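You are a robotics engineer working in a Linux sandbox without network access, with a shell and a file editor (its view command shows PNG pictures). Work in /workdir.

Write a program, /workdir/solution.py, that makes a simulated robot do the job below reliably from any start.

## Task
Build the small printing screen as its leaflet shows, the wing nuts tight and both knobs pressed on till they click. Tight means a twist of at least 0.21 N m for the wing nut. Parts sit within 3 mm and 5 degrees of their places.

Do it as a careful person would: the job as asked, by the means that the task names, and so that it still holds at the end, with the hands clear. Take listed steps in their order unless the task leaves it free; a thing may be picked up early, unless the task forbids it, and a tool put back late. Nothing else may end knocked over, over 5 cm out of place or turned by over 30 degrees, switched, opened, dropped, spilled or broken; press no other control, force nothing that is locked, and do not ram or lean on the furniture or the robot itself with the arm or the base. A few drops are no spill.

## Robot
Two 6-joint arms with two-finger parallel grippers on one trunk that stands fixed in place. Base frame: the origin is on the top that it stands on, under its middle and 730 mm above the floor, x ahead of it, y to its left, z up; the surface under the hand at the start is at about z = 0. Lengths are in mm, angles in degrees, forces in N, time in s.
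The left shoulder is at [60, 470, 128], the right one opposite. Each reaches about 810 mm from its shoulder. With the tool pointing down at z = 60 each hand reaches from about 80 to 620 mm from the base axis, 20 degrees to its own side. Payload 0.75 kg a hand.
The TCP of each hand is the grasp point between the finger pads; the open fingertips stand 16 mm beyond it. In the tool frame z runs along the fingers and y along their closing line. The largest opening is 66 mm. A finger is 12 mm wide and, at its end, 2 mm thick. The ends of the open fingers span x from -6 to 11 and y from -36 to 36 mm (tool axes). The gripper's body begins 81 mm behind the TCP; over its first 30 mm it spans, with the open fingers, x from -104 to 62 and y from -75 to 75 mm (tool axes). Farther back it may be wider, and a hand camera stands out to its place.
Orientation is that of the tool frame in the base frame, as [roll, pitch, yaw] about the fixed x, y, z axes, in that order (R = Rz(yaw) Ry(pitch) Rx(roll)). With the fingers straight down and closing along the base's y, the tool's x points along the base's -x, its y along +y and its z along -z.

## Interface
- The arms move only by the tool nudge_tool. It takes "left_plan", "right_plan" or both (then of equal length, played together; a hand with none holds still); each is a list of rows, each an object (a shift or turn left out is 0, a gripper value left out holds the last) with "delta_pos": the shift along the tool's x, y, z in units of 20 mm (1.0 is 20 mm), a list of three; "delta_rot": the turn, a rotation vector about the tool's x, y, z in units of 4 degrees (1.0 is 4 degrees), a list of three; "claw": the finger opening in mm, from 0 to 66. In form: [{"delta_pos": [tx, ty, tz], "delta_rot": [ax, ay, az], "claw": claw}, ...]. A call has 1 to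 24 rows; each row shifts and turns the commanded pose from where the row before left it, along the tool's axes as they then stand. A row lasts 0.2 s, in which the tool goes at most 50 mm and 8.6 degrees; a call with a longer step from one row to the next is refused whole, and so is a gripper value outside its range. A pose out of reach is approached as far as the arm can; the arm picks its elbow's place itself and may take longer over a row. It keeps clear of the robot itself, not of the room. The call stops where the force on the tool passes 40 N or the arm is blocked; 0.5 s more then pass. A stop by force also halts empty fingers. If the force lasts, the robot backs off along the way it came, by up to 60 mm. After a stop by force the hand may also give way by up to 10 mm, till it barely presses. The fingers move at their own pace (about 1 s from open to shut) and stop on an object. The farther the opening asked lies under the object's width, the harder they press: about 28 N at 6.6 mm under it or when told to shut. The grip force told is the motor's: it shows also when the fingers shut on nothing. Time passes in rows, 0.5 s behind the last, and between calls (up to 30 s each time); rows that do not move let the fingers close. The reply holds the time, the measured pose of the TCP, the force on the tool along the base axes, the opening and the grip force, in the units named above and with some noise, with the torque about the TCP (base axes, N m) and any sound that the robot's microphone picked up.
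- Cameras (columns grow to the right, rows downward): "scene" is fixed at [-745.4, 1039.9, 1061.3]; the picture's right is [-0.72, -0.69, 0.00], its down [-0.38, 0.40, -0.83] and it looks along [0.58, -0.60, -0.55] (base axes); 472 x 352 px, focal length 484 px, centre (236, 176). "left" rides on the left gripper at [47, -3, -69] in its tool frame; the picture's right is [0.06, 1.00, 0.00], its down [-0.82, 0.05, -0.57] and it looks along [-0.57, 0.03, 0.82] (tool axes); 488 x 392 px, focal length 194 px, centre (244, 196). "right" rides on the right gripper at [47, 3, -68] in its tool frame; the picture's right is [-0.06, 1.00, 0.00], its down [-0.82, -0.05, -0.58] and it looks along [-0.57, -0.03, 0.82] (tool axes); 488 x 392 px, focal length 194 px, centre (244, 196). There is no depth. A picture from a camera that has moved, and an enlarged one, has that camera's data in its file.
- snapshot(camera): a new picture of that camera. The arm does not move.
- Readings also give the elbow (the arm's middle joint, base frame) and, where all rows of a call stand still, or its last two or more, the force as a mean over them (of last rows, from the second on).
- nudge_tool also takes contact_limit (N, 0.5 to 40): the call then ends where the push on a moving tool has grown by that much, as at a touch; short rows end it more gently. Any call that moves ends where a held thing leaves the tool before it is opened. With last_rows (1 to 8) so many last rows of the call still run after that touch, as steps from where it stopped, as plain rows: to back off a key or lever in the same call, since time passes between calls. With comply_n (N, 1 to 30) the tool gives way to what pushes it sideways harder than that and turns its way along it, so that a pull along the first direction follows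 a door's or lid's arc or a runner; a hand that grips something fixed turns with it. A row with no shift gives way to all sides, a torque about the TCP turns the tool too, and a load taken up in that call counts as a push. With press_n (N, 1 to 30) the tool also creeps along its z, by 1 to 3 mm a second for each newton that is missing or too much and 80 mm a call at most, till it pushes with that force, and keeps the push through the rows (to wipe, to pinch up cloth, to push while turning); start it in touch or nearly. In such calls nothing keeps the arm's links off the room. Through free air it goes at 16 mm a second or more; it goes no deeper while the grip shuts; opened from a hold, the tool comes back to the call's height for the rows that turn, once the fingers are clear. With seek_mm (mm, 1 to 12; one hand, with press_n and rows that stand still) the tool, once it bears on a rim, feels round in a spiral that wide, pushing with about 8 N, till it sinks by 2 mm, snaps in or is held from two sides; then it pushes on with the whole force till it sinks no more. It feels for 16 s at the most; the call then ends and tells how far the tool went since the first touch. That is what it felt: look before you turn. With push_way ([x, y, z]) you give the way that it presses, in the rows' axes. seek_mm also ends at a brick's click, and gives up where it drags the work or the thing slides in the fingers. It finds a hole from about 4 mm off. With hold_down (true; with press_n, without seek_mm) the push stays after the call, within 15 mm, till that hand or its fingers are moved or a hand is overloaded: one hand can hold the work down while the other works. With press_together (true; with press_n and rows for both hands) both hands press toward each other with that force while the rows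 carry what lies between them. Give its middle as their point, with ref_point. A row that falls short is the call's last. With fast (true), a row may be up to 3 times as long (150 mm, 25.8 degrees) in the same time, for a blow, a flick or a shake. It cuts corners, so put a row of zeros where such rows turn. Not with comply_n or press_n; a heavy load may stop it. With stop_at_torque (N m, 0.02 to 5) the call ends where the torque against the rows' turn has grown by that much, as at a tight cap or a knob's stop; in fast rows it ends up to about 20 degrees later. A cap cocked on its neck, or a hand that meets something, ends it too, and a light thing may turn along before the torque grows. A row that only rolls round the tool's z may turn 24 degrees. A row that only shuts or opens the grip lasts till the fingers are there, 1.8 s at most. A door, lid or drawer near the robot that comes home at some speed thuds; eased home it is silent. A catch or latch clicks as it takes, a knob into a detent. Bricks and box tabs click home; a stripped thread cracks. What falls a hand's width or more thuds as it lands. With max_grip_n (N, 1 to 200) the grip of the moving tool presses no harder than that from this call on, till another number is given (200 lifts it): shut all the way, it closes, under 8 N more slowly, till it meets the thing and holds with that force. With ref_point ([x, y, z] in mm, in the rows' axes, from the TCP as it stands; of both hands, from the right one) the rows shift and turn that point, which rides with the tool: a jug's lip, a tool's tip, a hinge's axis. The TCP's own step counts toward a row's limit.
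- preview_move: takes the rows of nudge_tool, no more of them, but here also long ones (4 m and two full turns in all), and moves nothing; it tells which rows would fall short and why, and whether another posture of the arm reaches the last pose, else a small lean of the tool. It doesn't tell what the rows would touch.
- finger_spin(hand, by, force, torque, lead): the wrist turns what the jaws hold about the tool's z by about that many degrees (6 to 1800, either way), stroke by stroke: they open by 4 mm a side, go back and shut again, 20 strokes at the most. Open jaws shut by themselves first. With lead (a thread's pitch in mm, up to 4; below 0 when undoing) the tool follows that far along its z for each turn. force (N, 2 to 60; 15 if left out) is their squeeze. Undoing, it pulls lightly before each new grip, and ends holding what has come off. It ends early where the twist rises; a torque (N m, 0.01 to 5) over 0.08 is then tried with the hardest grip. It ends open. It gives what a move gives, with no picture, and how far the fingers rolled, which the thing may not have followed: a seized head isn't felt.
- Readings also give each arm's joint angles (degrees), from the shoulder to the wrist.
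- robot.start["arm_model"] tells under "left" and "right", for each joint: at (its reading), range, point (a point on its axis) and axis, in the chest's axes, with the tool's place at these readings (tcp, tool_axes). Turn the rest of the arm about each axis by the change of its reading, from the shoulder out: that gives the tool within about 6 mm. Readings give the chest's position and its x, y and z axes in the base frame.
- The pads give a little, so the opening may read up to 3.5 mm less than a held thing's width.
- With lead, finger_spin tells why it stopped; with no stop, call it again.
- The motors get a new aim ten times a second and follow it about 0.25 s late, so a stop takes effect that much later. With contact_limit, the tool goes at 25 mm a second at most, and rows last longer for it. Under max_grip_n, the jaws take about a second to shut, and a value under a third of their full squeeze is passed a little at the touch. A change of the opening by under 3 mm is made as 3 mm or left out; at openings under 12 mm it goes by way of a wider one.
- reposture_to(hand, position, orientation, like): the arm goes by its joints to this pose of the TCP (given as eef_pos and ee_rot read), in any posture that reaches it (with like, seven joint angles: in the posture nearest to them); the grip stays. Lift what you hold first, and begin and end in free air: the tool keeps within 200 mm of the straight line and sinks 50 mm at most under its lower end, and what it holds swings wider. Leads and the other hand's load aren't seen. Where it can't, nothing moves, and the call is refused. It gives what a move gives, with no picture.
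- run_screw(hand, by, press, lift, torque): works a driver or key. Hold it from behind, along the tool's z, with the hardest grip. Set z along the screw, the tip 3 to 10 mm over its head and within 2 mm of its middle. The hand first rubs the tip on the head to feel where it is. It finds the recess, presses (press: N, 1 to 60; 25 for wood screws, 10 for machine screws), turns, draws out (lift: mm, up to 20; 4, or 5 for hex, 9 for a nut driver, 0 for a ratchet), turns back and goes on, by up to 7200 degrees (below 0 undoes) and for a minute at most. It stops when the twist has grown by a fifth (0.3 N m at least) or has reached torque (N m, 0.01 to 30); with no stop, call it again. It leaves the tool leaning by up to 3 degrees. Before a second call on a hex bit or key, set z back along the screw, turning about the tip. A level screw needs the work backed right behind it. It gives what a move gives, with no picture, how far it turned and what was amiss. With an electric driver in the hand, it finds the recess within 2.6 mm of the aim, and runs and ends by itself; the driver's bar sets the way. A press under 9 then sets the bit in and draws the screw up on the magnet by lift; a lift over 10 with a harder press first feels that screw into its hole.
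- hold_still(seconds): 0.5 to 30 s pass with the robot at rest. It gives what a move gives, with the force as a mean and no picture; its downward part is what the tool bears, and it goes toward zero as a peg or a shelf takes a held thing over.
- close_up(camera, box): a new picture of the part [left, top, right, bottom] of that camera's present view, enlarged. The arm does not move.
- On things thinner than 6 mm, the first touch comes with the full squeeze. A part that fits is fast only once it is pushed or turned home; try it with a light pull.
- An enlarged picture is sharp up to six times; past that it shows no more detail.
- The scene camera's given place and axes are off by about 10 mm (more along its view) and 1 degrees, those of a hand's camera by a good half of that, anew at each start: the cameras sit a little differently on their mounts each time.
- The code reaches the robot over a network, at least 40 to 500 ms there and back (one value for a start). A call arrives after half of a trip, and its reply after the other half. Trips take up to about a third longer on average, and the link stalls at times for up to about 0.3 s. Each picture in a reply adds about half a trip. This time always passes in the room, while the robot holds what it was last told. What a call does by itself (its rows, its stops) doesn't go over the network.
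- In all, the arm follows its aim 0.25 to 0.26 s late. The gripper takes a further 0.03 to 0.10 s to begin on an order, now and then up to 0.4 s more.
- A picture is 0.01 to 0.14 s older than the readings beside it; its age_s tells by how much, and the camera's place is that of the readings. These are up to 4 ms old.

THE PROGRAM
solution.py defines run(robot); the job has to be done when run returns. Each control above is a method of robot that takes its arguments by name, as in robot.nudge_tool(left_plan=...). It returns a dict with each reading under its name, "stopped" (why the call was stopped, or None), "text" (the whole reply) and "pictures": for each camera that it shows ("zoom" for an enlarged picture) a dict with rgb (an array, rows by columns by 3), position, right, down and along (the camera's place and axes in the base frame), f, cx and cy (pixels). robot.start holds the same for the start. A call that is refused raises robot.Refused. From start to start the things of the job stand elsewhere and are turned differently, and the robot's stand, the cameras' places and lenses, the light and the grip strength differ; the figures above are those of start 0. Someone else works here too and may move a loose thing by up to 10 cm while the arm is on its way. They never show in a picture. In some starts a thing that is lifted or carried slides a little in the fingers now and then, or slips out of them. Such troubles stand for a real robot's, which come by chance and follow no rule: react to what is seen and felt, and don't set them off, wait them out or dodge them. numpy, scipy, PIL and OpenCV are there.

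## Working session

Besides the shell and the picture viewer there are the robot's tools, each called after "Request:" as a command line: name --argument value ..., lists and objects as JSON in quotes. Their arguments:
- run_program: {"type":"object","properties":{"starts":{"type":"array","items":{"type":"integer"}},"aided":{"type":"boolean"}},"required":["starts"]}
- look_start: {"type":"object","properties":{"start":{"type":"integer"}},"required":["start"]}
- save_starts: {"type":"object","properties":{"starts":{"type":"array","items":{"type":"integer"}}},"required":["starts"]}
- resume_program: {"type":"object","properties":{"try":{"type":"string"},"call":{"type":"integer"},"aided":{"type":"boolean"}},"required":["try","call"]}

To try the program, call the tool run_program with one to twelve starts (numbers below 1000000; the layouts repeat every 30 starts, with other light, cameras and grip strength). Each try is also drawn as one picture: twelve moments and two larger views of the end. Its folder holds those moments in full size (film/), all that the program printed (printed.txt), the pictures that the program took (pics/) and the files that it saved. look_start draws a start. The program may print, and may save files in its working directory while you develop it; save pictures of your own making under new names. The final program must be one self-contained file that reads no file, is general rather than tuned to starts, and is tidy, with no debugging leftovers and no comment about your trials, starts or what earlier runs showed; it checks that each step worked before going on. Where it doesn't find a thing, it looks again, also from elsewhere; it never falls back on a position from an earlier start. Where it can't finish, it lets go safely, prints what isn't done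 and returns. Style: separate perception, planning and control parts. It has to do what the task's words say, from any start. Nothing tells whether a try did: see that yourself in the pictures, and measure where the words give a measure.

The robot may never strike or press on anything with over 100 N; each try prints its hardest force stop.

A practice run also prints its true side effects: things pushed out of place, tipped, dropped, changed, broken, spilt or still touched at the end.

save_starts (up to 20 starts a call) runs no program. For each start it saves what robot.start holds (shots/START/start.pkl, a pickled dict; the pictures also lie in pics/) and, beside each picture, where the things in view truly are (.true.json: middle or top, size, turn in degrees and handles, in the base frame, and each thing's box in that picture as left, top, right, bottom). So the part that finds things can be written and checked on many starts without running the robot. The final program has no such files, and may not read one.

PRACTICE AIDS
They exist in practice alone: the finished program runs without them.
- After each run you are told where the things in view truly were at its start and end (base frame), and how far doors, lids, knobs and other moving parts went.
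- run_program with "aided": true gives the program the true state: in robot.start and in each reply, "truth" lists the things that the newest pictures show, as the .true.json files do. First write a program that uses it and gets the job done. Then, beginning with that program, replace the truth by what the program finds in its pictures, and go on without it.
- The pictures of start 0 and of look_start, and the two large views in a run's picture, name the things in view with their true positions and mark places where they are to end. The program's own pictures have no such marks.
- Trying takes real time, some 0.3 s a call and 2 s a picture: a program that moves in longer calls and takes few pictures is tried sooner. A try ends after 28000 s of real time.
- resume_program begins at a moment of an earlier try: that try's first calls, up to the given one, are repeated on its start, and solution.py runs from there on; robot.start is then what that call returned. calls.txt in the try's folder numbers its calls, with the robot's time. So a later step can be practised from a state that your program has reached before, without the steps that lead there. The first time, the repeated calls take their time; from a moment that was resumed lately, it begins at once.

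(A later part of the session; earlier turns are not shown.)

```bash
cd /workdir; cat src/a_geometry.py src/b_models.py src/b_parts.py
```

```text
"""Builds the small printing screen: bars, washers, wing nuts and knobs go on the stencil panel.

Parts of this file, in order: geometry, part models, perception, planning, control, the job.
Lengths are in mm, angles in degrees, poses are 4x4 matrices in the base frame.
"""
import copy
import functools
import itertools

import cv2
import numpy as np
from scipy.ndimage import map_coordinates
from scipy.optimize import least_squares
from scipy.spatial import ConvexHull
from scipy.spatial.transform import Rotation

# ======================================================================================
# Geometry and arm kinematics
# ======================================================================================


def rot_x(a):
    c, s = np.cos(np.radians(a)), np.sin(np.radians(a))
    return np.array([[1, 0, 0], [0, c, -s], [0, s, c]])


def rot_y(a):
    c, s = np.cos(np.radians(a)), np.sin(np.radians(a))
    return np.array([[c, 0, s], [0, 1, 0], [-s, 0, c]])


def rot_z(a):
    c, s = np.cos(np.radians(a)), np.sin(np.radians(a))
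    return np.array([[c, -s, 0], [s, c, 0], [0, 0, 1]])


def rot_of(vector):
    return Rotation.from_rotvec(np.array(vector, float), degrees=True).as_matrix()


def vector_of(R):
    return Rotation.from_matrix(R).as_rotvec(degrees=True)


def pose(R=None, p=(0, 0, 0)):
    T = np.eye(4)
    if R is not None:
        T[:3, :3] = R
    T[:3, 3] = p
    return T


def shift(x=0.0, y=0.0, z=0.0):
    return pose(None, (x, y, z))


def flat_pose(x, y, yaw, z=0.0):
    return pose(rot_z(yaw), (x, y, z))


def twist(v):
    """The pose of a rotation vector and a shift."""
    return pose(rot_of(v[:3]), v[3:6])


def inverse(T):
    return pose(T[:3, :3].T, -T[:3, :3].T @ T[:3, 3])


def apply(T, X):
    return np.asarray(X, float) @ T[:3, :3].T + T[:3, 3]


def blend(A, B, t):
    R = A[:3, :3] @ rot_of(t * vector_of(A[:3, :3].T @ B[:3, :3]))
    return pose(R, A[:3, 3] + t * (B[:3, 3] - A[:3, 3]))


def pose_error(goal, T):
    """The shift and the turn (base axes) that lead from T to the goal."""
    return np.r_[goal[:3, 3] - T[:3, 3], vector_of(goal[:3, :3] @ T[:3, :3].T)]


def heading(v):
    return float(np.degrees(np.arctan2(v[1], v[0])))


def yaw_of(T):
    return heading(T[:3, 0])


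def tilt_of(T):
    return float(np.degrees(np.arccos(np.clip(T[2, 2], -1, 1))))


def wrap(a, period=360.0):
    return (a + period / 2) % period - period / 2


def norm(v):
    return float(np.linalg.norm(v))


def unit(v):
    return v / (np.linalg.norm(v, axis=-1, keepdims=True) + 1e-12)


def tool_pose(p, yaw, lean=0.0):
    """Fingers down, camera looking toward `yaw`; a positive lean lowers the camera's side."""
    return pose(rot_z(yaw) @ rot_y(180.0 - lean), p)


SHOULDER = {"left": np.array([60.0, 470.0, 128.0]), "right": np.array([60.0, -470.0, 128.0])}
UPPER_ARM, ELBOW_OFFSET, FOREARM, HAND = 305.85, 11.227, 300.0, 199.8
JOINT_LOW = np.array([-170.0, -98.0, 24.0, -170.0, 12.0, -171.0])
JOINT_HIGH = np.array([170.0, 66.0, 170.0, 170.0, 122.0, 171.0])
JOINT_SIGN = {"left": np.array([-1, 1, 1, -1, 1, -1]), "right": np.ones(6)}


def chain(side, q):
    """The tool's pose, and a point and the axis of each joint."""
    base = rot_z(q[0])
    shoulder = SHOULDER[side]
    elbow = shoulder + base @ rot_y(q[1] + ELBOW_OFFSET)[:, 2] * UPPER_ARM
    fore = base @ rot_y(q[1] + q[2])
    wrist = elbow + fore[:, 2] * FOREARM
    bent = fore @ rot_z(q[3]) @ rot_y(q[4])
    points = np.array([shoulder, shoulder, elbow, wrist, wrist, wrist])
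    axes = np.array([base[:, 2], base[:, 1], base[:, 1], fore[:, 2], bent[:, 1], bent[:, 2]])
    return pose(bent @ rot_z(q[5]), wrist + bent[:, 2] * HAND), points, axes


def forward(side, q):
    return chain(side, q)[0]


def solve_joints(side, T):
    """The elbow-up joint angles for a tool pose, or None beyond the arm's length."""
    w = T[:3, 3] - T[:3, 2] * HAND - SHOULDER[side]
    cosine = (w @ w - UPPER_ARM ** 2 - FOREARM ** 2) / (2 * UPPER_ARM * FOREARM)
    if abs(cosine) > 1:
        return None
    bend = np.arccos(cosine)
    upper = np.arctan2(np.hypot(w[0], w[1]), w[2]) - np.arctan2(
        FOREARM * np.sin(bend), UPPER_ARM + FOREARM * cosine)
    q = [heading(w), np.degrees(upper) - ELBOW_OFFSET, np.degrees(bend) + ELBOW_OFFSET]
    M = (rot_z(q[0]) @ rot_y(q[1] + q[2])).T @ T[:3, :3]
    return np.array(q + [heading(M[:, 2]), tilt_of(M), heading((-M[2, 0], M[2, 1]))])


def within_limits(q, margin=0.0):
    return q is not None and bool(np.all(q > JOINT_LOW + margin) and np.all(q < JOINT_HIGH - margin))


def jacobian(side, q):
    """Shift (mm) and turn (degrees) of the tool for each degree of each joint."""
    T, points, axes = chain(side, q)
    return np.vstack([np.radians(np.cross(axes, T[:3, 3] - points)).T, axes.T])


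def gravity_load(side, q):
    """About the torque (N m) that the arm's weight puts on each joint."""
    T, points, axes = chain(side, q)
    masses = ((0.3 * points[1] + 0.7 * points[2], 0.8, 2), ((points[2] + points[3]) / 2, 0.85, 3),
              (points[3] + 85 * T[:3, 2], 0.8, 6))
    load = np.zeros(6)
    for centre, mass, joints in masses:
        arm = centre - points[:joints]
        load[:joints] += 9.81e-3 * mass * (arm[:, 0] * axes[:joints, 1] - arm[:, 1] * axes[:joints, 0])
    return load
# ======================================================================================
# Part models: convex pieces and drawn lines, to be matched with edges in the pictures
# ======================================================================================


class Solid:
    """A convex hull whose edges are rounded by adding a ball to it."""

    def __init__(self, points, rounding=0.0, crease=1.0, weight=1.0):
        points = np.asarray(points, float)
        hull = ConvexHull(points)
        normals = hull.equations[:, :3]
        self.planes = np.unique(np.round(hull.equations, 5), axis=0) - [0, 0, 0, rounding]
        self.edges = []
        for face, neighbours in enumerate(hull.neighbors):
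            for corner, other in enumerate(neighbours):
                flatness = normals[face] @ normals[other]
                if other > face and flatness < 0.99999:
                    a, b = points[np.delete(hull.simplices[face], corner)]
                    self.edges.append((a, b, normals[face], normals[other], rounding,
                                       weight, weight * crease * (flatness < 0.85)))

    def hides(self, eye, X, margin):
        """Which of the points lie behind or in this solid, grown by the margin."""
        at_eye = self.planes[:, :3] @ eye + self.planes[:, 3] - margin
        rate = (X - eye) @ self.planes[:, :3].T
        t = -at_eye / np.where(np.abs(rate) < 1e-9, 1e-9, rate)
        enter = np.where(rate < 0, t, 0).max(1)
        return enter < np.where(rate >= 0, t, 1).min(1)

    def faces_touched(self, X):
        depth = X @ self.planes[:, :3].T + self.planes[:, 3]
        return (depth.max(1) < 0.05) * (depth > -1.2).sum(1)


class Line:
    """An outline on a face, such as a hole or a print."""

    planes = None

    def __init__(self, points, normal=(0, 0, 1), weight=1.0, closed=True):
        normal = unit(np.array(normal, float))
        ends = np.roll(points, -1, 0) if closed else points[1:]
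        self.edges = [(a, b, normal, normal, 0.0, weight, weight) for a, b in zip(points, ends)]


def moved(piece, T):
    """A copy of a solid or a line at another pose."""
    other, R = copy.copy(piece), T[:3, :3]
    other.edges = [(apply(T, a), apply(T, b), R @ n1, R @ n2, *rest) for a, b, n1, n2, *rest in piece.edges]
    if piece.planes is not None:
        other.planes = piece.planes @ inverse(T)
    return other


class Model:
    def __init__(self, pieces):
        self.pieces = pieces
        self.solids = [(k, piece) for k, piece in enumerate(pieces) if piece.planes is not None]
        rows = []
        for k, piece in enumerate(pieces):
            for a, b, *rest in piece.edges:
                cuts = np.linspace(a, b, int(norm(b - a) / 6) + 2)
                rows += [(p, q, *rest, k) for p, q in zip(cuts, cuts[1:])]
        (self.a, self.b, self.n1, self.n2, self.rounding, self.outline_weight, self.crease_weight,
         self.owner) = (np.array(column) for column in zip(*rows))

    def lowest(self, T):
        return float((apply(T, self.a)[:, 2] - self.rounding).min())

    def hides(self, eye, X, margin):
        hidden = np.zeros(len(X), bool)
        for _, solid in self.solids:
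            hidden |= solid.hides(eye, X, margin)
        return hidden

    def edges_seen_from(self, eye):
        """Ends, weights and pieces of the outlines and creases that face the eye."""
        ray = eye - (self.a + self.b) / 2
        front1 = (self.n1 * ray).sum(1) + self.rounding > 0
        front2 = (self.n2 * ray).sum(1) + self.rounding > 0
        outline = front1 != front2
        slant = np.minimum((self.n1 * unit(ray)).sum(1), (self.n2 * unit(ray)).sum(1))
        weight = np.where(outline, self.outline_weight, self.crease_weight * (slant > 0.12))
        out = unit(self.n1 + self.n2)
        across = unit(np.cross(self.b - self.a, ray))
        across *= np.sign((across * out).sum(1, keepdims=True))
        bulge = np.where(outline[:, None], across, out) * self.rounding[:, None]
        keep = weight > 0
        return (self.a + bulge)[keep], (self.b + bulge)[keep], weight[keep], self.owner[keep]

    def self_hidden(self, eye, X, owner):
        hidden = np.zeros(len(X), bool)
        for k, solid in self.solids:
            other = owner != k
            drawn = np.array([piece.planes is None for piece in self.pieces])[owner]
            hidden |= other & solid.hides(eye, X, -0.1)
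            hidden |= other & ~drawn & (solid.faces_touched(X) == 1)
        return hidden


def circle(radius, z, x=0.0, y=0.0, sides=32):
    a = np.radians(np.arange(sides) * 360 / sides)
    return np.c_[x + radius * np.cos(a), y + radius * np.sin(a), np.full(sides, z)]


def turned(profile, x=0.0, y=0.0, sides=32, **style):
    """A body of revolution from (radius, height) pairs."""
    return Solid(np.vstack([circle(r, z, x, y, sides) for r, z in profile]), **style)


def box(half_x, half_y, low, high, rounding=0.0, x=0.0, y=0.0, **style):
    r = rounding
    corners = itertools.product((x + r - half_x, x + half_x - r), (y + r - half_y, y + half_y - r),
                                (low + r, high - r))
    return Solid(list(corners), rounding, **style)


def flat(points, z):
    return np.c_[np.array(points, float), np.full(len(points), z)]


def rectangle(half_x, half_y):
    return np.array([(half_x, half_y), (-half_x, half_y), (-half_x, -half_y), (half_x, -half_y)], float)


STUDS = rectangle(116, 86)
PANEL_TOP, PRINT_TOP, STUD_TOP = 2.0, 1.2, 30.2
BAR_HEIGHT, PEG_HEIGHT, WASHER_HEIGHT = 20.0, 12.0, 2.5
LEAVES = [[(3.3, -42.2), (30.3, -37.1), (43.5, -17.7), (19.2, -21.5)],
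          [(3.3, -19.2), (25.8, -14.3), (36.9, 5.1), (16.2, 1.2)],
          [(3.4, 3.5), (21.2, 8.4), (30.3, 27.9), (13.3, 24.2)],
          [(3.3, 26.2), (16.5, 31.2), (23.6, 50.7), (10.5, 47.0)]]
NUT_WING = [(5.1, 1.3), (10.8, 3), (16.5, 11.3), (16.3, 15), (15.4, 17.1), (13.7, 18), (10.5, 17.9), (9.3, 17.2), (5, 7.5)]
WING_TIPS = np.array([(16.5, 0, 13), (-16.5, 0, 13)])


def stud(x=0.0, y=0.0, base=0.0):
    """A stud, with heights counted from `base` above the table."""
    return turned([(3, PANEL_TOP - base), (3, STUD_TOP - 1.7 - base), (2, STUD_TOP - base)], x, y, 24, crease=0.3)


def peg(foot):
    return turned([(4, foot), (4, foot + PEG_HEIGHT - 1), (3, foot + PEG_HEIGHT)], sides=24, crease=0.3)


def panel_model():
    leaves = [Line(flat(np.array(leaf) * (mirror, 1), PRINT_TOP)) for leaf in LEAVES for mirror in (1, -1)]
    outlines = [Line(flat(rectangle(130, 100), PANEL_TOP), weight=0.4), Line(flat(rectangle(102, 72), PANEL_TOP - 0.1))]
    return Model(outlines + leaves + [stud(x, y) for x, y in STUDS])


def bar_model(half, low, *extras):
    """A bar whose lapped ends keep the ten millimetres above `low`."""
    pieces = [box(half - 28.9, 14, 0, BAR_HEIGHT, 0.5, crease=0.4), *extras]
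    for way in (1, -1):
        pieces += [box(14.45, 14, low, low + 10, 0.5, way * (half - 14.45), crease=0.4),
                   Line(circle(3.8, low + 10, way * (half - 14)), weight=3),
                   Line(circle(3.8, low, way * (half - 14)), (0, 0, -1), 3)]
    return Model(pieces)


def washer_model():
    return Model([turned([(11, 0), (11, WASHER_HEIGHT)], sides=48, crease=0.6), Line(circle(3.35, WASHER_HEIGHT))])


def nut_model():
    wings = [Solid([(mirror * x, y, z) for x, z in NUT_WING for y in (-1.3, 1.3)], crease=0.2) for mirror in (1, -1)]
    return Model([turned([(7, 0), (7, 8)], crease=0.5), Line(circle(3.1, 0), (0, 0, -1), 0.5),
                  Line(circle(3.1, 8), weight=0.5)] + wings)


def knob_model():
    return Model([turned([(8.9, 0), (8.9, 17.2)], crease=0), turned([(10.7, 19.5), (10.7, 26.7)], rounding=3.3, crease=0)])


PANEL = panel_model()
FINGERTIP, PAD_MIDDLE = 15.5, 3.5
FINGER_OUTLINE = np.array([(12.95, 12.7, -8), (8.43, 1.56, 16.05), (8.61, -0.06, 15.46),
                           (-1.23, -0.15, 15.25), (-9.65, 2.23, -8)])
FINGER = Model([Solid([(8.5, 1.6, 16), (8.6, 0, 15.5), (-1.2, -0.1, 15.3), (-1.2, 1.6, 16),
                       (22.5, 36, -58), (22.5, 7, -58), (-28, 7.3, -58), (-28, 36, -58)]),
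                Solid([(x, y, z) for x, z in ((20, -33), (29, -46), (33, -60), (33, -75), (-28, -75), (-28, -58))
                       for y in (7, 36)])])


def finger_outlines(gap):
    return Model([Line((FINGER_OUTLINE + (0, gap / 2, 0)) * (1, side, 1), (1, 0, -1), closed=False)
                  for side in (1, -1)])


def finger_blockers(tool, gap):
    return [(FINGER, tool @ np.diag([1.0, side, 1, 1]) @ shift(y=gap / 2), 0.7) for side in (1, -1)]
# ======================================================================================
# The kinds of parts, their places on the panel, and what is known about the table
# ======================================================================================


class Kind:
    """A kind of part.

    Its seats are poses on the panel. The pins that it goes on are given in a seat's frame, and `drop`
    is the height over the seat at which it meets their tips. Besides upright it can rest in the given
    stances, and it rights itself when it is let go with a tilt of up to `topple`.
    """

    def __init__(self, name, model, size, seats, pins, drop, stances=(), topple=0):
        self.name, self.model, self.seats = name, model, seats
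        self.pins, self.drop, self.topple = Model(pins), drop, topple
        self.size = np.array(size, float)
        self.middle = np.array([0, 0, size[2] / 2])
        self.corners = np.array(list(itertools.product((-0.5, 0.5), (-0.5, 0.5), (0, 1)))) * self.size
        self.stances = [self.resting(R) for R in (np.eye(3), *stances)]

    def resting(self, R):
        """The pose with this orientation that has its middle over the origin and touches the height 0."""
        return pose(R, (*-(R @ self.middle)[:2], -self.model.lowest(pose(R))))


FRAME_TOP = PANEL_TOP + BAR_HEIGHT
WASHER_TOP = FRAME_TOP + WASHER_HEIGHT
LONG_BAR = Kind("long bar", bar_model(130, 0), (260, 28, 20), [shift(0, y, PANEL_TOP) for y in (86, -86)],
                [stud(x, 0, PANEL_TOP) for x in (116, -116)], STUD_TOP - PANEL_TOP,
                [rot_x(90), rot_x(-90), rot_x(180)], 45)
SHORT_BAR = Kind("short bar", bar_model(100, 10, peg(BAR_HEIGHT)), (200, 28, 32),
                 [flat_pose(x, 0, 90, PANEL_TOP) for x in (116, -116)],
                 [stud(x, 0, PANEL_TOP) for x in (86, -86)], STUD_TOP - PANEL_TOP - 10, [rot_x(90), rot_x(-90)], 45)
WASHER = Kind("washer", washer_model(), (22, 22, WASHER_HEIGHT), [shift(x, y, FRAME_TOP) for x, y in STUDS],
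              [stud(base=FRAME_TOP)], STUD_TOP - FRAME_TOP, topple=45)
NUT = Kind("wing nut", nut_model(), (33, 14, 18), [shift(x, y, WASHER_TOP) for x, y in STUDS],
           [stud(base=WASHER_TOP)], STUD_TOP - WASHER_TOP, [rot_x(90), rot_x(180)], 27)
KNOB = Kind("knob", knob_model(), (28, 28, 30), [shift(x, 0, FRAME_TOP) for x in (116, -116)],
            [peg(0)], PEG_HEIGHT, [rot_x(90), rot_x(180)], 15)
BARS, SMALL_PARTS = (LONG_BAR, SHORT_BAR), (WASHER, NUT, KNOB)
LEAFLET_ORDER = BARS + SMALL_PARTS
RAIL_TOP = 17.0


class Part:
    """One part: loose, or on a seat of the panel, and there perhaps made fast."""

    def __init__(self, kind, T, seen=True):
        self.kind, self.pose, self.seen_closely = kind, T, seen
        self.seat, self.fast = None, False

    @property
    def middle(self):
        return apply(self.pose, self.kind.middle)

    @property
    def upright(self):
        return tilt_of(self.pose) < 20

    def blocks(self):
        """Upright boxes round the part: each the pose of its foot, half length, half width and top."""
        T, corners = self.pose, self.kind.corners
        foot = flat_pose(*self.middle[:2], yaw_of(T) if abs(T[2, 0]) < 0.9 else 0)
        boxes = []
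        if self.kind is SHORT_BAR:
            corners = np.minimum(corners, (np.inf, np.inf, BAR_HEIGHT))
            tip = apply(T, (0, 0, BAR_HEIGHT + PEG_HEIGHT - 4))
            boxes.append((shift(*tip[:2]), 5, 5, tip[2] + 4))
        corners = apply(inverse(foot) @ T, corners)
        if not self.seen_closely:
            return [(foot, 17, 17, corners[:, 2].max())]
        low, high = corners.min(0), corners.max(0)
        return [(foot @ shift(*(low + high)[:2] / 2), *(high - low)[:2] / 2, high[2])] + boxes

    def outline(self):
        """Points on the table round the part's edge."""
        foot, half_x, half_y, _ = self.blocks()[0]
        along = np.linspace(-half_x, half_x, int(half_x / 8) + 2)
        return apply(foot, [(x, y, 0) for x in along for y in (-half_y, half_y)])


def gap_to_blocks(X, blocks):
    """How far the points stay beside or above the boxes."""
    if not len(blocks) or not len(X):
        return np.inf
    feet, half_x, half_y, top = (np.array(column) for column in zip(*blocks))
    Y = (X[None, :, :2] - feet[:, None, :2, 3]) @ feet[:, :2, :2]
    beside = np.abs(Y) - np.c_[half_x, half_y][:, None]
    beside = np.linalg.norm(np.maximum(beside, 0), axis=2) + np.minimum(beside.max(2), 0)
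    return float(np.maximum(beside, X[:, 2] - top[:, None]).min())


def panel_block(T):
    return T, 130, 100, PANEL_TOP


class Scene:
    """The panel, the parts, the washers' rest, and maps of the other things on the table."""

    def __init__(self):
        self.panel, self.rest, self.clutter, self.elbow_room = None, None, None, None
        self.parts = []

    def move_panel(self, T):
        for part in self.mounted():
            part.pose = T @ inverse(self.panel) @ part.pose
        self.panel = T

    def seat_pose(self, kind, seat):
        return self.panel @ kind.seats[seat]

    def loose(self, kind=None):
        return [part for part in self.parts if part.seat is None and kind in (None, part.kind)]

    def mounted(self, kind=None):
        return [part for part in self.parts if part.seat is not None and kind in (None, part.kind)]

    def open_seats(self, kind):
        taken = [part.seat for part in self.mounted(kind)]
        return [seat for seat in range(len(kind.seats)) if seat not in taken]

    def unfinished_seats(self, kind):
        finished = [part.seat for part in self.mounted(kind) if part.fast]
        return [seat for seat in range(len(kind.seats)) if seat not in finished]

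    def blocks(self, without=()):
        blocks = [(self.panel @ shift(x, y), 3, 3, STUD_TOP) for x, y in STUDS]
        return blocks + [block for part in self.parts if part not in without for block in part.blocks()]

    def blockers(self, without=()):
        return [(part.kind.model, part.pose, 0.5) for part in self.parts if part not in without and part.seen_closely]

    def assembly(self):
        """The model of the panel with its bars and washers, and those parts."""
        parts = [part for part in self.mounted() if part.kind in (*BARS, WASHER)]
        pieces = [moved(piece, part.kind.seats[part.seat]) for part in parts for piece in part.kind.model.pieces]
        return Model(PANEL.pieces + pieces), parts

    def floor_under(self, p, without=()):
        """The height of whatever lies under a point."""
        floors = [panel_block(self.panel)]
        floors += [part.blocks()[0] for part in self.parts if part.kind in BARS and part not in without]
        if self.rest is not None:
            floors.append((self.rest, 75, 55, RAIL_TOP))
        point = np.array([[p[0], p[1], -1e3]])
        return max([0.0] + [floor[3] for floor in floors if gap_to_blocks(point, [floor]) <= 0])
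```

```bash
cd /workdir; cat src/c_edges.py src/d_calibration.py src/e_detect.py src/e_map.py src/e_stock.py
```

```text
# ======================================================================================
# Perception: pictures, and fitting a model's pose to their edges
# ======================================================================================


class Picture:
    """A picture, its camera's pose, and the posed models that may hide things in it."""

    def __init__(self, data, camera, blockers=()):
        self.rgb = np.ascontiguousarray(data["rgb"][..., :3])
        self.f, self.centre = data["f"], np.array([data["cx"], data["cy"]], float)
        self.size = np.array(self.rgb.shape[1::-1])
        self.camera, self.blockers = camera, list(blockers)
        self.smooth = cv2.GaussianBlur(np.sqrt(self.rgb.astype(np.float32) + 8) * 16, (0, 0), 0.8)
        steps = np.linalg.norm(self.smooth[2:] - self.smooth[:-2], axis=2)
        self.faint = 3.0 + 1.5 * float(np.percentile(steps, 40))

    def relative_to(self, frame):
        """The same picture with all poses given in another frame."""
        other, back = copy.copy(self), inverse(frame)
        other.camera = back @ self.camera
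        other.blockers = [(model, back @ T, margin) for model, T, margin in self.blockers]
        return other

    def project(self, X):
        Y = apply(inverse(self.camera), X)
        return self.centre + self.f * Y[..., :2] / np.maximum(Y[..., 2:], 1e-3)

    def inside(self, uv, border=3.0):
        return np.all((uv > border) & (uv < self.size - border), axis=-1)

    def on_plane(self, uv, z):
        """Where the rays through these pixels meet the height z."""
        uv = np.asarray(uv, float)
        rays = np.concatenate([(uv - self.centre) / self.f, np.ones_like(uv[..., :1])], -1) @ self.camera[:3, :3].T
        return self.camera[:3, 3] + rays * (z - self.camera[2, 3]) / np.minimum(rays[..., 2:], -1e-3)

    def hidden(self, X, extra=()):
        hidden = np.zeros(len(X), bool)
        for model, T, margin in self.blockers + list(extra):
            back = inverse(T)
            hidden |= model.hides(apply(back, self.camera[:3, 3]), apply(back, X), margin)
        return hidden

    def shows(self, X, border=3.0):
        return self.inside(self.project(X), border) & ~self.hidden(X)

    def colours(self, uv):
        grid = (uv - 0.5).astype(np.float32)
        return cv2.remap(self.smooth, grid[..., 0], grid[..., 1], cv2.INTER_LINEAR, borderMode=cv2.BORDER_REPLICATE)


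def edge_samples(picture, model, T, blockers, limit=350):
    """Evenly spaced points (model frame) on the edges that the picture should show."""
    eye = apply(inverse(T), picture.camera[:3, 3])
    a, b, weight, owner = model.edges_seen_from(eye)
    ua, ub = picture.project(apply(T, a)), picture.project(apply(T, b))
    length = np.linalg.norm(ub - ua, axis=1) * (picture.inside(ua) | picture.inside(ub))
    ends = np.cumsum(np.minimum(length, 200))
    if not len(ends) or ends[-1] < 10:
        return np.zeros((0, 3)), np.zeros((0, 3)), np.zeros(0)
    step = max(2.0, ends[-1] / limit)
    places = np.arange(step / 2, ends[-1], step)
    k = np.searchsorted(ends, places)
    X = b[k] + (a - b)[k] * ((ends[k] - places) / np.minimum(length[k], 200))[:, None]
    world = apply(T, X)
    keep = picture.inside(picture.project(world), 4) & ~model.self_hidden(eye, X, owner[k])
    keep &= ~picture.hidden(world, blockers)
    return X[keep], unit(b - a)[k][keep], weight[k][keep]


def match_edges(picture, world, along, reach):
    """For each point: the nearest strong edge across its line, the line's normal, the edge's clarity."""
    uv = picture.project(world)
    tangent = unit(picture.project(world + 0.05 * along) - uv)
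    normal = np.c_[tangent[:, 1], -tangent[:, 0]]
    offsets = np.arange(-np.ceil(reach) - 2, np.ceil(reach) + 2.1, 0.5)
    line = uv[:, None] + normal[:, None] * offsets[None, :, None]
    profile = sum(picture.colours(line + tangent[:, None] * s) for s in (-1.5, 0, 1.5)) / 3
    slope = np.linalg.norm(profile[:, 4:] - profile[:, :-4], axis=2)
    left, middle, right = slope[:, :-2], slope[:, 1:-1], slope[:, 2:]
    offsets = offsets[3:-3]
    merit = np.sqrt(middle) * np.exp(-0.7 * (offsets / reach) ** 2) * ((middle >= left) & (middle > right))
    rows, k = np.arange(len(uv)), merit.argmax(1)
    a, b, c = left[rows, k], middle[rows, k], right[rows, k]
    offset = offsets[k] + 0.25 * np.clip((c - a) / np.maximum(2 * b - a - c, 1e-6), -1, 1)
    clarity = np.clip(b / picture.faint - 1, 0, 1) * (merit[rows, k] > 0)
    return uv + normal * offset[:, None], normal, clarity


class Fit:
    """A fitted pose, the share of its edges that were found, and how well the edges fix it."""

    def __init__(self, T, quality=0.0, count=0, information=None):
        self.pose, self.quality, self.count, self.information = T, quality, count, information


def fit_model(pictures, model, start, spread, search, prior=None, blockers=()):
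    """Moves the model from `start` till its edges lie on those of the pictures.

    The spread says how far the pose may lie from the prior: turns about and shifts along the
    base axes at the model's origin. The search lists how far (mm) to look for edges in each round.
    """
    prior = start if prior is None else prior
    stiffness = 1 / np.array(spread, float) ** 2
    fit = Fit(start)
    for distance in search:
        T, matches = fit.pose, []
        for picture in pictures:
            X, along, weight = edge_samples(picture, model, T, blockers)
            if len(X) > 5:
                depth = np.median(apply(inverse(picture.camera) @ T, X)[:, 2])
                scale = picture.f / depth
                reach = float(np.clip(distance * scale, 2.0, 60.0))
                found = match_edges(picture, apply(T, X), along @ T[:3, :3].T, reach)
                matches.append((picture, X, weight, reach, 0.25 + 0.08 * scale, *found))
        if not matches:
            return Fit(T)
        for _ in range(3):
            H, g, found, total = np.zeros((6, 6)), np.zeros(6), 0.0, 0.0
            for picture, X, weight, reach, noise, edge, normal, clarity in matches:
                world = apply(T, X)
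                Y = apply(inverse(picture.camera), world)
                miss = ((edge - picture.project(world)) * normal).sum(1)
                pull = np.c_[normal, -(normal * Y[:, :2]).sum(1) / Y[:, 2]] * (picture.f / Y[:, 2:])
                pull = pull @ picture.camera[:3, :3].T
                J = np.c_[np.radians(np.cross(world - T[:3, 3], pull)), pull]
                w = weight * clarity / (1 + (miss / max(reach / 3, noise)) ** 2) ** 2
                w *= min(1.0, 40 / weight.sum()) / max(noise, reach / 10) ** 2
                H += J.T @ (J * w[:, None])
                g += J.T @ (w * miss)
                found += (weight * clarity * np.exp(-(miss / (2.5 * noise)) ** 2)).sum()
                total += weight.sum()
            back = pose_error(prior, T)[[3, 4, 5, 0, 1, 2]]
            step = np.linalg.solve(H + np.diag(stiffness), g + stiffness * back)
            T = pose(rot_of(step[:3]) @ T[:3, :3], T[:3, 3] + step[3:])
        fit = Fit(T, found / total, sum(len(match[1]) for match in matches), H)
    return fit


def camera_pose(data):
    U, _, V = np.linalg.svd(np.c_[data["right"], data["down"], data["along"]])
    return pose(U @ V, data["position"])
# ======================================================================================
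# Perception: where the hands and their cameras truly are
# ======================================================================================


def skew(v):
    return np.array([[0, -v[2], v[1]], [v[2], 0, -v[0]], [-v[1], v[0], 0]])


def carried(lever):
    """Turns a (turn, shift) at one point into that at a point `lever` away from it."""
    return np.block([[np.eye(3), np.zeros((3, 3))], [-np.radians(skew(lever)), np.eye(3)]])


class Calibration:
    """One arm's errors: joint offsets, sag under load, a tilted base and a shifted camera."""

    SPREAD = np.r_[[2.5] * 6, 0.01, 0.06, 0.1, 0.3, 0.25, 0.01, 0.4, 0.4, 0.01, 0.7, 0.7, 0.7,
                   0.3, 0.3, 0.3, 0.3, 0.3, 0.3]

    def __init__(self, side, read_tool, given_camera):
        self.side = side
        self.given_mount = inverse(read_tool) @ given_camera
        self.seen_mount = self.given_mount
        self.errors = np.zeros(len(self.SPREAD))

    def base(self):
        centre = shift(*SHOULDER[self.side])
        return centre @ twist(self.errors[12:18]) @ inverse(centre)

    def mount(self):
        return twist(self.errors[18:]) @ self.seen_mount

    def joint_error(self, q):
        return self.errors[:6] + self.errors[6:12] * gravity_load(self.side, q)

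    def tool(self, q):
        """The true tool pose at these joint readings."""
        return self.base() @ forward(self.side, q + self.joint_error(q))

    def joints(self, tool):
        """The joint readings at which the tool truly has this pose, or None."""
        q = solve_joints(self.side, inverse(self.base()) @ tool)
        return None if q is None else q - self.joint_error(q - self.errors[:6])

    def joints_of_picture(self, data):
        return solve_joints(self.side, camera_pose(data) @ inverse(self.given_mount))

    def sensitivity(self, q):
        """The tool's (turn, shift) for a unit of each error."""
        tool = self.tool(q)
        J = jacobian(self.side, q + self.joint_error(q))[[3, 4, 5, 0, 1, 2]]
        return np.hstack([J, J * gravity_load(self.side, q), carried(tool[:3, 3] - SHOULDER[self.side]),
                          np.kron(np.eye(2), tool[:3, :3])])

    def fit_mount(self, data, gap):
        """Finds the camera's place from the fingertips in its picture; tells how well they matched."""
        picture, model = Picture(data, self.given_mount), finger_outlines(gap)
        X, along, _ = edge_samples(picture, model, np.eye(4), (), limit=80)
        out = unit(np.cross(X - self.given_mount[:3, 3], along)) * np.sign(X[:, 1:2])
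        shifts = np.array(list(itertools.product(range(-20, 21, 2), range(-20, 21, 2), range(-15, 16, 3))), float)
        beside, within = (picture.colours(picture.project(X + way * 1.5 * out + shifts[:, None])).sum(2) for way in (1, -1))
        contrast = np.clip(np.log(beside / within), -0.15, 0.15).mean(1)
        fits = [fit_model([picture], model, shift(*shifts[k]), (0.5, 0.5, 0.5, 8, 8, 8), (2, 1.5, 1, 0.5, 0.3), np.eye(4))
                for k in np.argsort(-contrast)[:4]]
        best = max(fits, key=lambda fit: fit.quality)
        if best.quality > 0.75:
            self.seen_mount = inverse(best.pose) @ self.given_mount
        return best.quality


class Sighting:
    """The panel as one camera saw it at known joint readings."""

    def __init__(self, calibration, q, camera, fit):
        self.calibration, self.q = calibration, q
        self.in_camera = inverse(camera) @ fit.pose
        move = carried(calibration.tool(q)[:3, 3] - fit.pose[:3, 3])
        scatter = move @ np.linalg.inv(fit.information + 1e-4 * np.eye(6)) @ move.T
        scatter += np.diag([0.15, 0.15, 0.15, 0.35, 0.35, 0.35]) ** 2
        self.whiten = np.linalg.inv(np.linalg.cholesky(scatter))

    def panel(self):
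        return self.calibration.tool(self.q) @ self.calibration.mount() @ self.in_camera


def calibrate(calibrations, sightings):
    """Fits the arms' errors so that all sightings show one panel flat on the table.

    Returns the panel's pose and how far (in standard deviations) each sighting disagrees.
    """
    size = len(Calibration.SPREAD)
    first = sightings[-1].panel()
    place = np.array([first[0, 3], first[1, 3], yaw_of(first)])
    stiffness = np.r_[np.tile(Calibration.SPREAD ** -2, len(calibrations)), np.zeros(3)]
    for turn in range(10):
        panel = flat_pose(*place)
        H = np.diag(stiffness)
        g = -stiffness * np.concatenate([c.errors for c in calibrations] + [place])
        misses = []
        for sighting in sightings:
            calibration, seen = sighting.calibration, sighting.panel()
            move = carried(calibration.tool(sighting.q)[:3, 3] - seen[:3, 3])
            miss = sighting.whiten @ move @ pose_error(panel, seen)[[3, 4, 5, 0, 1, 2]]
            J = np.zeros((6, len(g)))
            k = calibrations.index(calibration) * size
            J[:, k:k + size] = calibration.sensitivity(sighting.q)
            J[:, -3:] = -move[:, [3, 4, 2]]
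            J = sighting.whiten @ J
            misses.append(norm(miss) / np.sqrt(6))
            weight = 1 / (1 + (misses[-1] / (2.5 if turn > 2 else 30)) ** 2)
            H += weight * J.T @ J
            g += weight * J.T @ miss
        step = np.linalg.solve(H, g)
        for k, calibration in enumerate(calibrations):
            calibration.errors = calibration.errors + step[k * size:(k + 1) * size]
        place = place + step[-3:]
    return flat_pose(*place), np.array(misses)
# ======================================================================================
# Perception: finding the parts
# ======================================================================================

STENCIL = Model([Line(flat(rectangle(102, 72), PANEL_TOP))])


def mask_picture(picture, mask):
    """A picture that shows only this mask."""
    data = {"rgb": np.dstack([mask.astype(np.uint8) * 200] * 3), "f": picture.f,
            "cx": picture.centre[0], "cy": picture.centre[1]}
    return Picture(data, picture.camera, picture.blockers)


def stencil_mask(picture):
    """The largest blue patch, with its holes filled."""
    r, g, b = np.moveaxis(cv2.GaussianBlur(picture.rgb, (0, 0), 1).astype(float), 2, 0)
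    blue = ((b - r) / (b + r + 10) > 0.23) & (b > 0.95 * g) & (b > 50)
    outlines, _ = cv2.findContours(blue.astype(np.uint8), cv2.RETR_EXTERNAL, cv2.CHAIN_APPROX_NONE)
    mask = np.zeros(blue.shape, np.uint8)
    if outlines:
        cv2.drawContours(mask, [max(outlines, key=cv2.contourArea)], -1, 1, -1)
    return mask


def pixels_of(mask):
    return np.argwhere(mask)[:, ::-1] + 0.5


def footprint(picture, mask, z):
    """Middle, length, width and heading of the smallest rectangle round a mask laid at height z."""
    X = picture.on_plane(pixels_of(mask), z)[:, :2].astype(np.float32)
    middle, (a, b), angle = cv2.minAreaRect(X)
    return np.array(middle), max(a, b), min(a, b), angle + 90 * (b > a)


def find_panel(picture, spread, guess=None):
    """The panel's pose from its blue stencil and the print on it, or None."""
    mask = stencil_mask(picture)
    if mask.sum() < 400:
        return None
    middle, _, _, angle = footprint(picture, mask, PANEL_TOP)
    starts = [flat_pose(*middle, angle), flat_pose(*middle, angle + 90)] + ([] if guess is None else [guess])
    rough = [fit_model([mask_picture(picture, mask)], STENCIL, T, spread, (40, 25, 12, 6, 3)) for T in starts]
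    rough = max(rough, key=lambda fit: fit.quality * fit.count).pose
    fits = [fit_model([picture], PANEL, rough @ pose(rot_z(turn)), spread, (3, 2, 1, 1)) for turn in (0, 180)]
    best = max(fits, key=lambda fit: fit.quality)
    return best if best.quality > 0.6 and best.count > 100 else None
# ======================================================================================
# Perception: the table seen from above
# ======================================================================================

CELL = 2.0
GRID = np.stack(np.meshgrid(np.arange(-40, 760, CELL), np.arange(-820, 760, CELL), indexing="ij"), -1)


def cells_of(X):
    """Row and column of the map's cells under these points."""
    cells = np.round((np.asarray(X)[..., :2] - GRID[0, 0]) / CELL).astype(int)
    return tuple(np.moveaxis(np.clip(cells, 0, np.array(GRID.shape[:2]) - 1), -1, 0))


def cells_under(T, half_x, half_y):
    mask = np.zeros(GRID.shape[:2], np.uint8)
    corners = (apply(T, flat(rectangle(half_x, half_y), 0))[:, :2] - GRID[0, 0]) / CELL
    return cv2.fillConvexPoly(mask, np.round(corners[:, ::-1]).astype(np.int32), 1) > 0


def distances(mask):
    """How far (mm) each cell is from the mask."""
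    return CELL * np.minimum(cv2.distanceTransform((~mask).astype(np.uint8), cv2.DIST_L2, 5), 1e3)


def grown(mask, margin):
    return distances(mask) <= margin


def opened(mask, width):
    """The parts of a mask that are at least this wide."""
    return grown(distances(~mask) > width / 2, width / 2)


def filled(mask):
    outlines, _ = cv2.findContours(mask.astype(np.uint8), cv2.RETR_EXTERNAL, cv2.CHAIN_APPROX_NONE)
    return cv2.drawContours(np.zeros(mask.shape, np.uint8), outlines, -1, 1, -1) > 0


def tints(picture):
    """Redness, blueness and brightness (all as logarithms) of each pixel; NaN where a finger is."""
    light = np.log(cv2.GaussianBlur(picture.rgb.astype(np.float32), (0, 0), 0.7) + 4)
    tint = np.dstack([light[..., 0] - light[..., 1], light[..., 2] - light[..., 1], light[..., 1]])
    coarse = np.ones(picture.size[::-1] // 4)
    rays = np.c_[(4 * pixels_of(coarse) - picture.centre) / picture.f, np.ones(coarse.size)]
    hidden = picture.hidden(apply(picture.camera, 150 * rays)).reshape(coarse.shape).astype(np.uint8)
    tint[cv2.resize(cv2.dilate(hidden, np.ones((3, 3))), tuple(picture.size)) > 0] = np.nan
    return tint


def table_tint(pictures):
    """The table's redness and blueness: the commonest in these pictures."""
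    values = np.concatenate([tints(picture)[::3, ::3, :2].reshape(-1, 2) for picture in pictures])
    middle = np.nanmedian(values, axis=0)
    for _ in range(4):
        middle = values[np.linalg.norm(values - middle, axis=1) < 0.06].mean(0)
    return middle


def is_wood(red, blue):
    return (red - blue > 0.2) & (red > 0.09) & (red + blue > -0.2)


class TableMap:
    """Tints, less the table's own, of the plane at height z as most of the pictures show it."""

    def __init__(self, pictures, z=7.0):
        X = np.dstack([GRID, np.full(GRID.shape[:2], z)])
        layers = []
        for picture in pictures:
            tint = tints(picture)
            tint[..., :2] -= picture.table_tint
            bare = np.linalg.norm(tint[..., :2], axis=2) < 0.07
            tint[..., 2] -= np.median(tint[..., 2][bare]) if bare.any() else np.nanmedian(tint[..., 2])
            uv = picture.project(X).astype(np.float32) - 0.5
            layer = cv2.remap(tint, uv[..., 0], uv[..., 1], cv2.INTER_LINEAR, borderValue=(np.nan,) * 3)
            layer[unit(picture.camera[:3, 3] - X)[..., 2] < 0.5] = np.nan
            layers.append(layer)
        layers = np.array(layers)
        wooden = is_wood(layers[..., 0], layers[..., 1]).sum(0)
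        layers.sort(axis=0)
        count = np.isfinite(layers).sum(0, keepdims=True)
        middle = sum(np.take_along_axis(layers, np.maximum(k, 0), 0)[0] for k in ((count - 1) // 2, count // 2)) / 2
        self.seen = count[0, ..., 0] > 0
        self.red, self.blue, self.light = np.moveaxis(np.nan_to_num(middle), 2, 0)
        self.wood = is_wood(self.red, self.blue)
        self.solid_wood = wooden > 0.82 * count[0, ..., 0]
        self.bare = self.seen & (np.hypot(self.red, self.blue) < 0.1)

    def board(self):
        """The cells of the washers' rest: wood that is much wider than a bar."""
        wide = opened(filled(self.wood), 84)
        return grown(wide, 24) & filled(self.wood)

    def strips(self, known):
        """Pose and length of each straight wooden strip outside the known cells."""
        found, wood = [], self.solid_wood & ~known
        for _ in range(8):
            labels, stats = cv2.connectedComponentsWithStats(opened(wood, 12).astype(np.uint8))[1:3]
            if len(stats) < 2 or stats[1:, -1].max() * CELL ** 2 < 1800:
                break
            X = GRID[labels == 1 + stats[1:, -1].argmax()]
            angles = np.radians(np.arange(0, 180, 1.5))
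            across = X @ [-np.sin(angles), np.cos(angles)]
            lines = [(np.convolve(np.bincount(((a - a.min()) / CELL).astype(int)), np.hanning(19), "same"), a)
                     for a in across.T]
            k = int(np.argmax([votes.max() for votes, _ in lines]))
            votes, a = lines[k]
            T = flat_pose(*X[np.abs(a - a.min() - CELL * (votes.argmax() + 0.5)) < 16].mean(0), np.degrees(angles[k]))
            steps = np.arange(-270, 271, CELL)
            axis = sum((self.wood & ~known)[cells_of(apply(T, np.c_[steps, 0 * steps + y, steps]))] for y in (-6, 0, 6))
            ends = np.r_[steps[0], steps[np.convolve(axis, np.ones(3), "same") < 3], steps[-1]]
            low, high = ends[ends <= 0].max(), ends[ends >= 0].min()
            found.append((T @ shift(x=(low + high) / 2), high - low - 2 * CELL))
            wood = wood & ~cells_under(found[-1][0], (high - low) / 2 + 6, 21)
        return found

    def spots(self, known):
        """Place and brightness of the grey or black spots outside the known cells, the clearest first."""
        def above_surroundings(values, scale):
            coded = np.clip(128 + values * scale, 0, 255).astype(np.uint8)
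            return values - (cv2.medianBlur(coded, 35) - 128.0) / scale
        light = above_surroundings(self.light, 80)
        grey = np.minimum(above_surroundings(self.blue, 400), self.blue + 0.12 * cv2.blur(self.wood * 1.0, (25, 25)))
        mark = np.clip(grey / 0.08 - 0.25, 0, 1) * (self.red > -0.1)
        mark = np.minimum(mark + np.clip(-light / 0.2 - 1.7, 0, 1) * ~grown(self.wood, 10), 1) * (self.seen & ~known)
        strength = cv2.GaussianBlur(mark, (0, 0), 4) - cv2.GaussianBlur(mark, (0, 0), 12)
        peaks = (strength == cv2.dilate(strength, np.ones((13, 13)))) & (strength > 0.25)
        shade = cv2.GaussianBlur(mark * light, (0, 0), 4) / (cv2.GaussianBlur(mark, (0, 0), 4) + 1e-6)
        return [(GRID[peaks][k], shade[peaks][k]) for k in np.argsort(-strength[peaks])]
# ======================================================================================
# Perception: telling the parts apart and taking stock
# ======================================================================================


def best_fit(pictures, model, starts, spread, search, blockers=()):
    """Tries all starts roughly and goes on with the few best."""
    def merit(fit):
        return fit.quality * min(1.0, fit.count / 60)
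    rough = [(fit_model(pictures, model, T, spread, search[:-2], T, blockers), T) for T in starts]
    rough = sorted(rough, key=lambda tried: -merit(tried[0]))[:3]
    return max((fit_model(pictures, model, fit.pose, spread, search[-3:], T, blockers) for fit, T in rough), key=merit)


def bar_from_strip(pictures, T, length):
    """The bar that a wooden strip on the map is, or None."""
    pictures = sorted(pictures, key=lambda p: norm(p.camera[:3, 3] - T[:3, 3]) + 1e3 * ~p.shows(T[None, :3, 3], 20)[0])[:3]
    fits = []
    for kind in BARS:
        spare = kind.size[0] - length
        if -45 < spare < 110:
            play = max(abs(spare) / 2, 8)
            starts = [T @ shift(x=way * play) @ stance for way in (-1, 0, 1) for stance in kind.stances]
            fit = best_fit(pictures, kind.model, starts, (0.5, 0.5, 4, 8, 8, 1), (7, 5, 3, 2, 1.5))
            upside_down = 0.04 * (tilt_of(fit.pose) > 20)
            fits.append((fit.quality - upside_down - 0.002 * abs(spare), kind, fit.pose))
    quality, kind, T = max(fits, key=lambda fit: fit[0], default=(0, None, None))
    return Part(kind, T) if quality > 0.33 else None


def small_part_at(picture, p, floor, kinds, blockers=()):
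    """The small part that an enlarged picture shows near p, or None."""
    fits = []
    for kind in kinds:
        starts = []
        for stance in kind.stances:
            round_about = kind is not NUT and abs(stance[2, 2]) > 0.5
            period = 1 if round_about else 180 if abs(stance[2, 2]) > 0.5 else 360
            starts += [flat_pose(p[0], p[1], yaw, floor) @ stance for yaw in range(0, period, 30)]
        fits.append((best_fit([picture], kind.model, starts, (3, 3, 30, 10, 10, 2), (7, 5, 3, 1.5, 0.8, 0.4), blockers), kind))
    fit, kind = max(fits, key=lambda found: found[0].quality)
    return Part(kind, fit.pose) if fit.quality > 0.55 else None


def cells_of_part(part, margin):
    foot, half_x, half_y, _ = part.blocks()[0]
    return cells_under(foot, half_x + margin, half_y + margin)


def large_patches(mask, area):
    labels, stats = cv2.connectedComponentsWithStats(mask.astype(np.uint8))[1:3]
    return mask & (stats[labels, -1] * CELL ** 2 > area)


def rough_part(scene, p, shade):
    """A small part as far as the map tells: dark ones are knobs, those on the rest are washers."""
    floor = scene.floor_under(p)
    kind = KNOB if shade < -0.42 else WASHER if floor == RAIL_TOP else NUT
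    return Part(kind, shift(p[0], p[1], floor), seen=False)


def survey_table(scene, room, pictures):
    """Fills in the scene and the room's limits from pictures of the whole table."""
    table = TableMap(pictures)
    panel, board = cells_under(scene.panel, 136, 106), table.board()
    if board.any():
        middle, (a, b), angle = cv2.minAreaRect(GRID[board].astype(np.float32))
        scene.rest = flat_pose(*middle, angle + 90 * (b > a))
    bulky = opened(table.seen & ~table.bare & ~table.wood & ~panel & ~board, 44)
    bars = [bar_from_strip(pictures, T, length) for T, length in table.strips(grown(bulky, 6) | panel | grown(board, 4))]
    scene.parts = scene.mounted() + [bar for bar in bars if bar]
    known = panel | grown(board, 4)
    for bar in scene.parts:
        known |= cells_of_part(bar, 12)
    fixed = bulky | large_patches(grown(opened(table.seen & ~table.bare & ~known, 8), 3), 2600)
    room.take_limits(fixed)
    scene.clutter = fixed & (GRID[..., 1] > 300)
    scene.elbow_room = distances(fixed | board | ~table.seen)
    scene.parts += [rough_part(scene, p, shade) for p, shade in table.spots(known & ~board | grown(fixed, 8))
                    if room.on_table(p)]
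```

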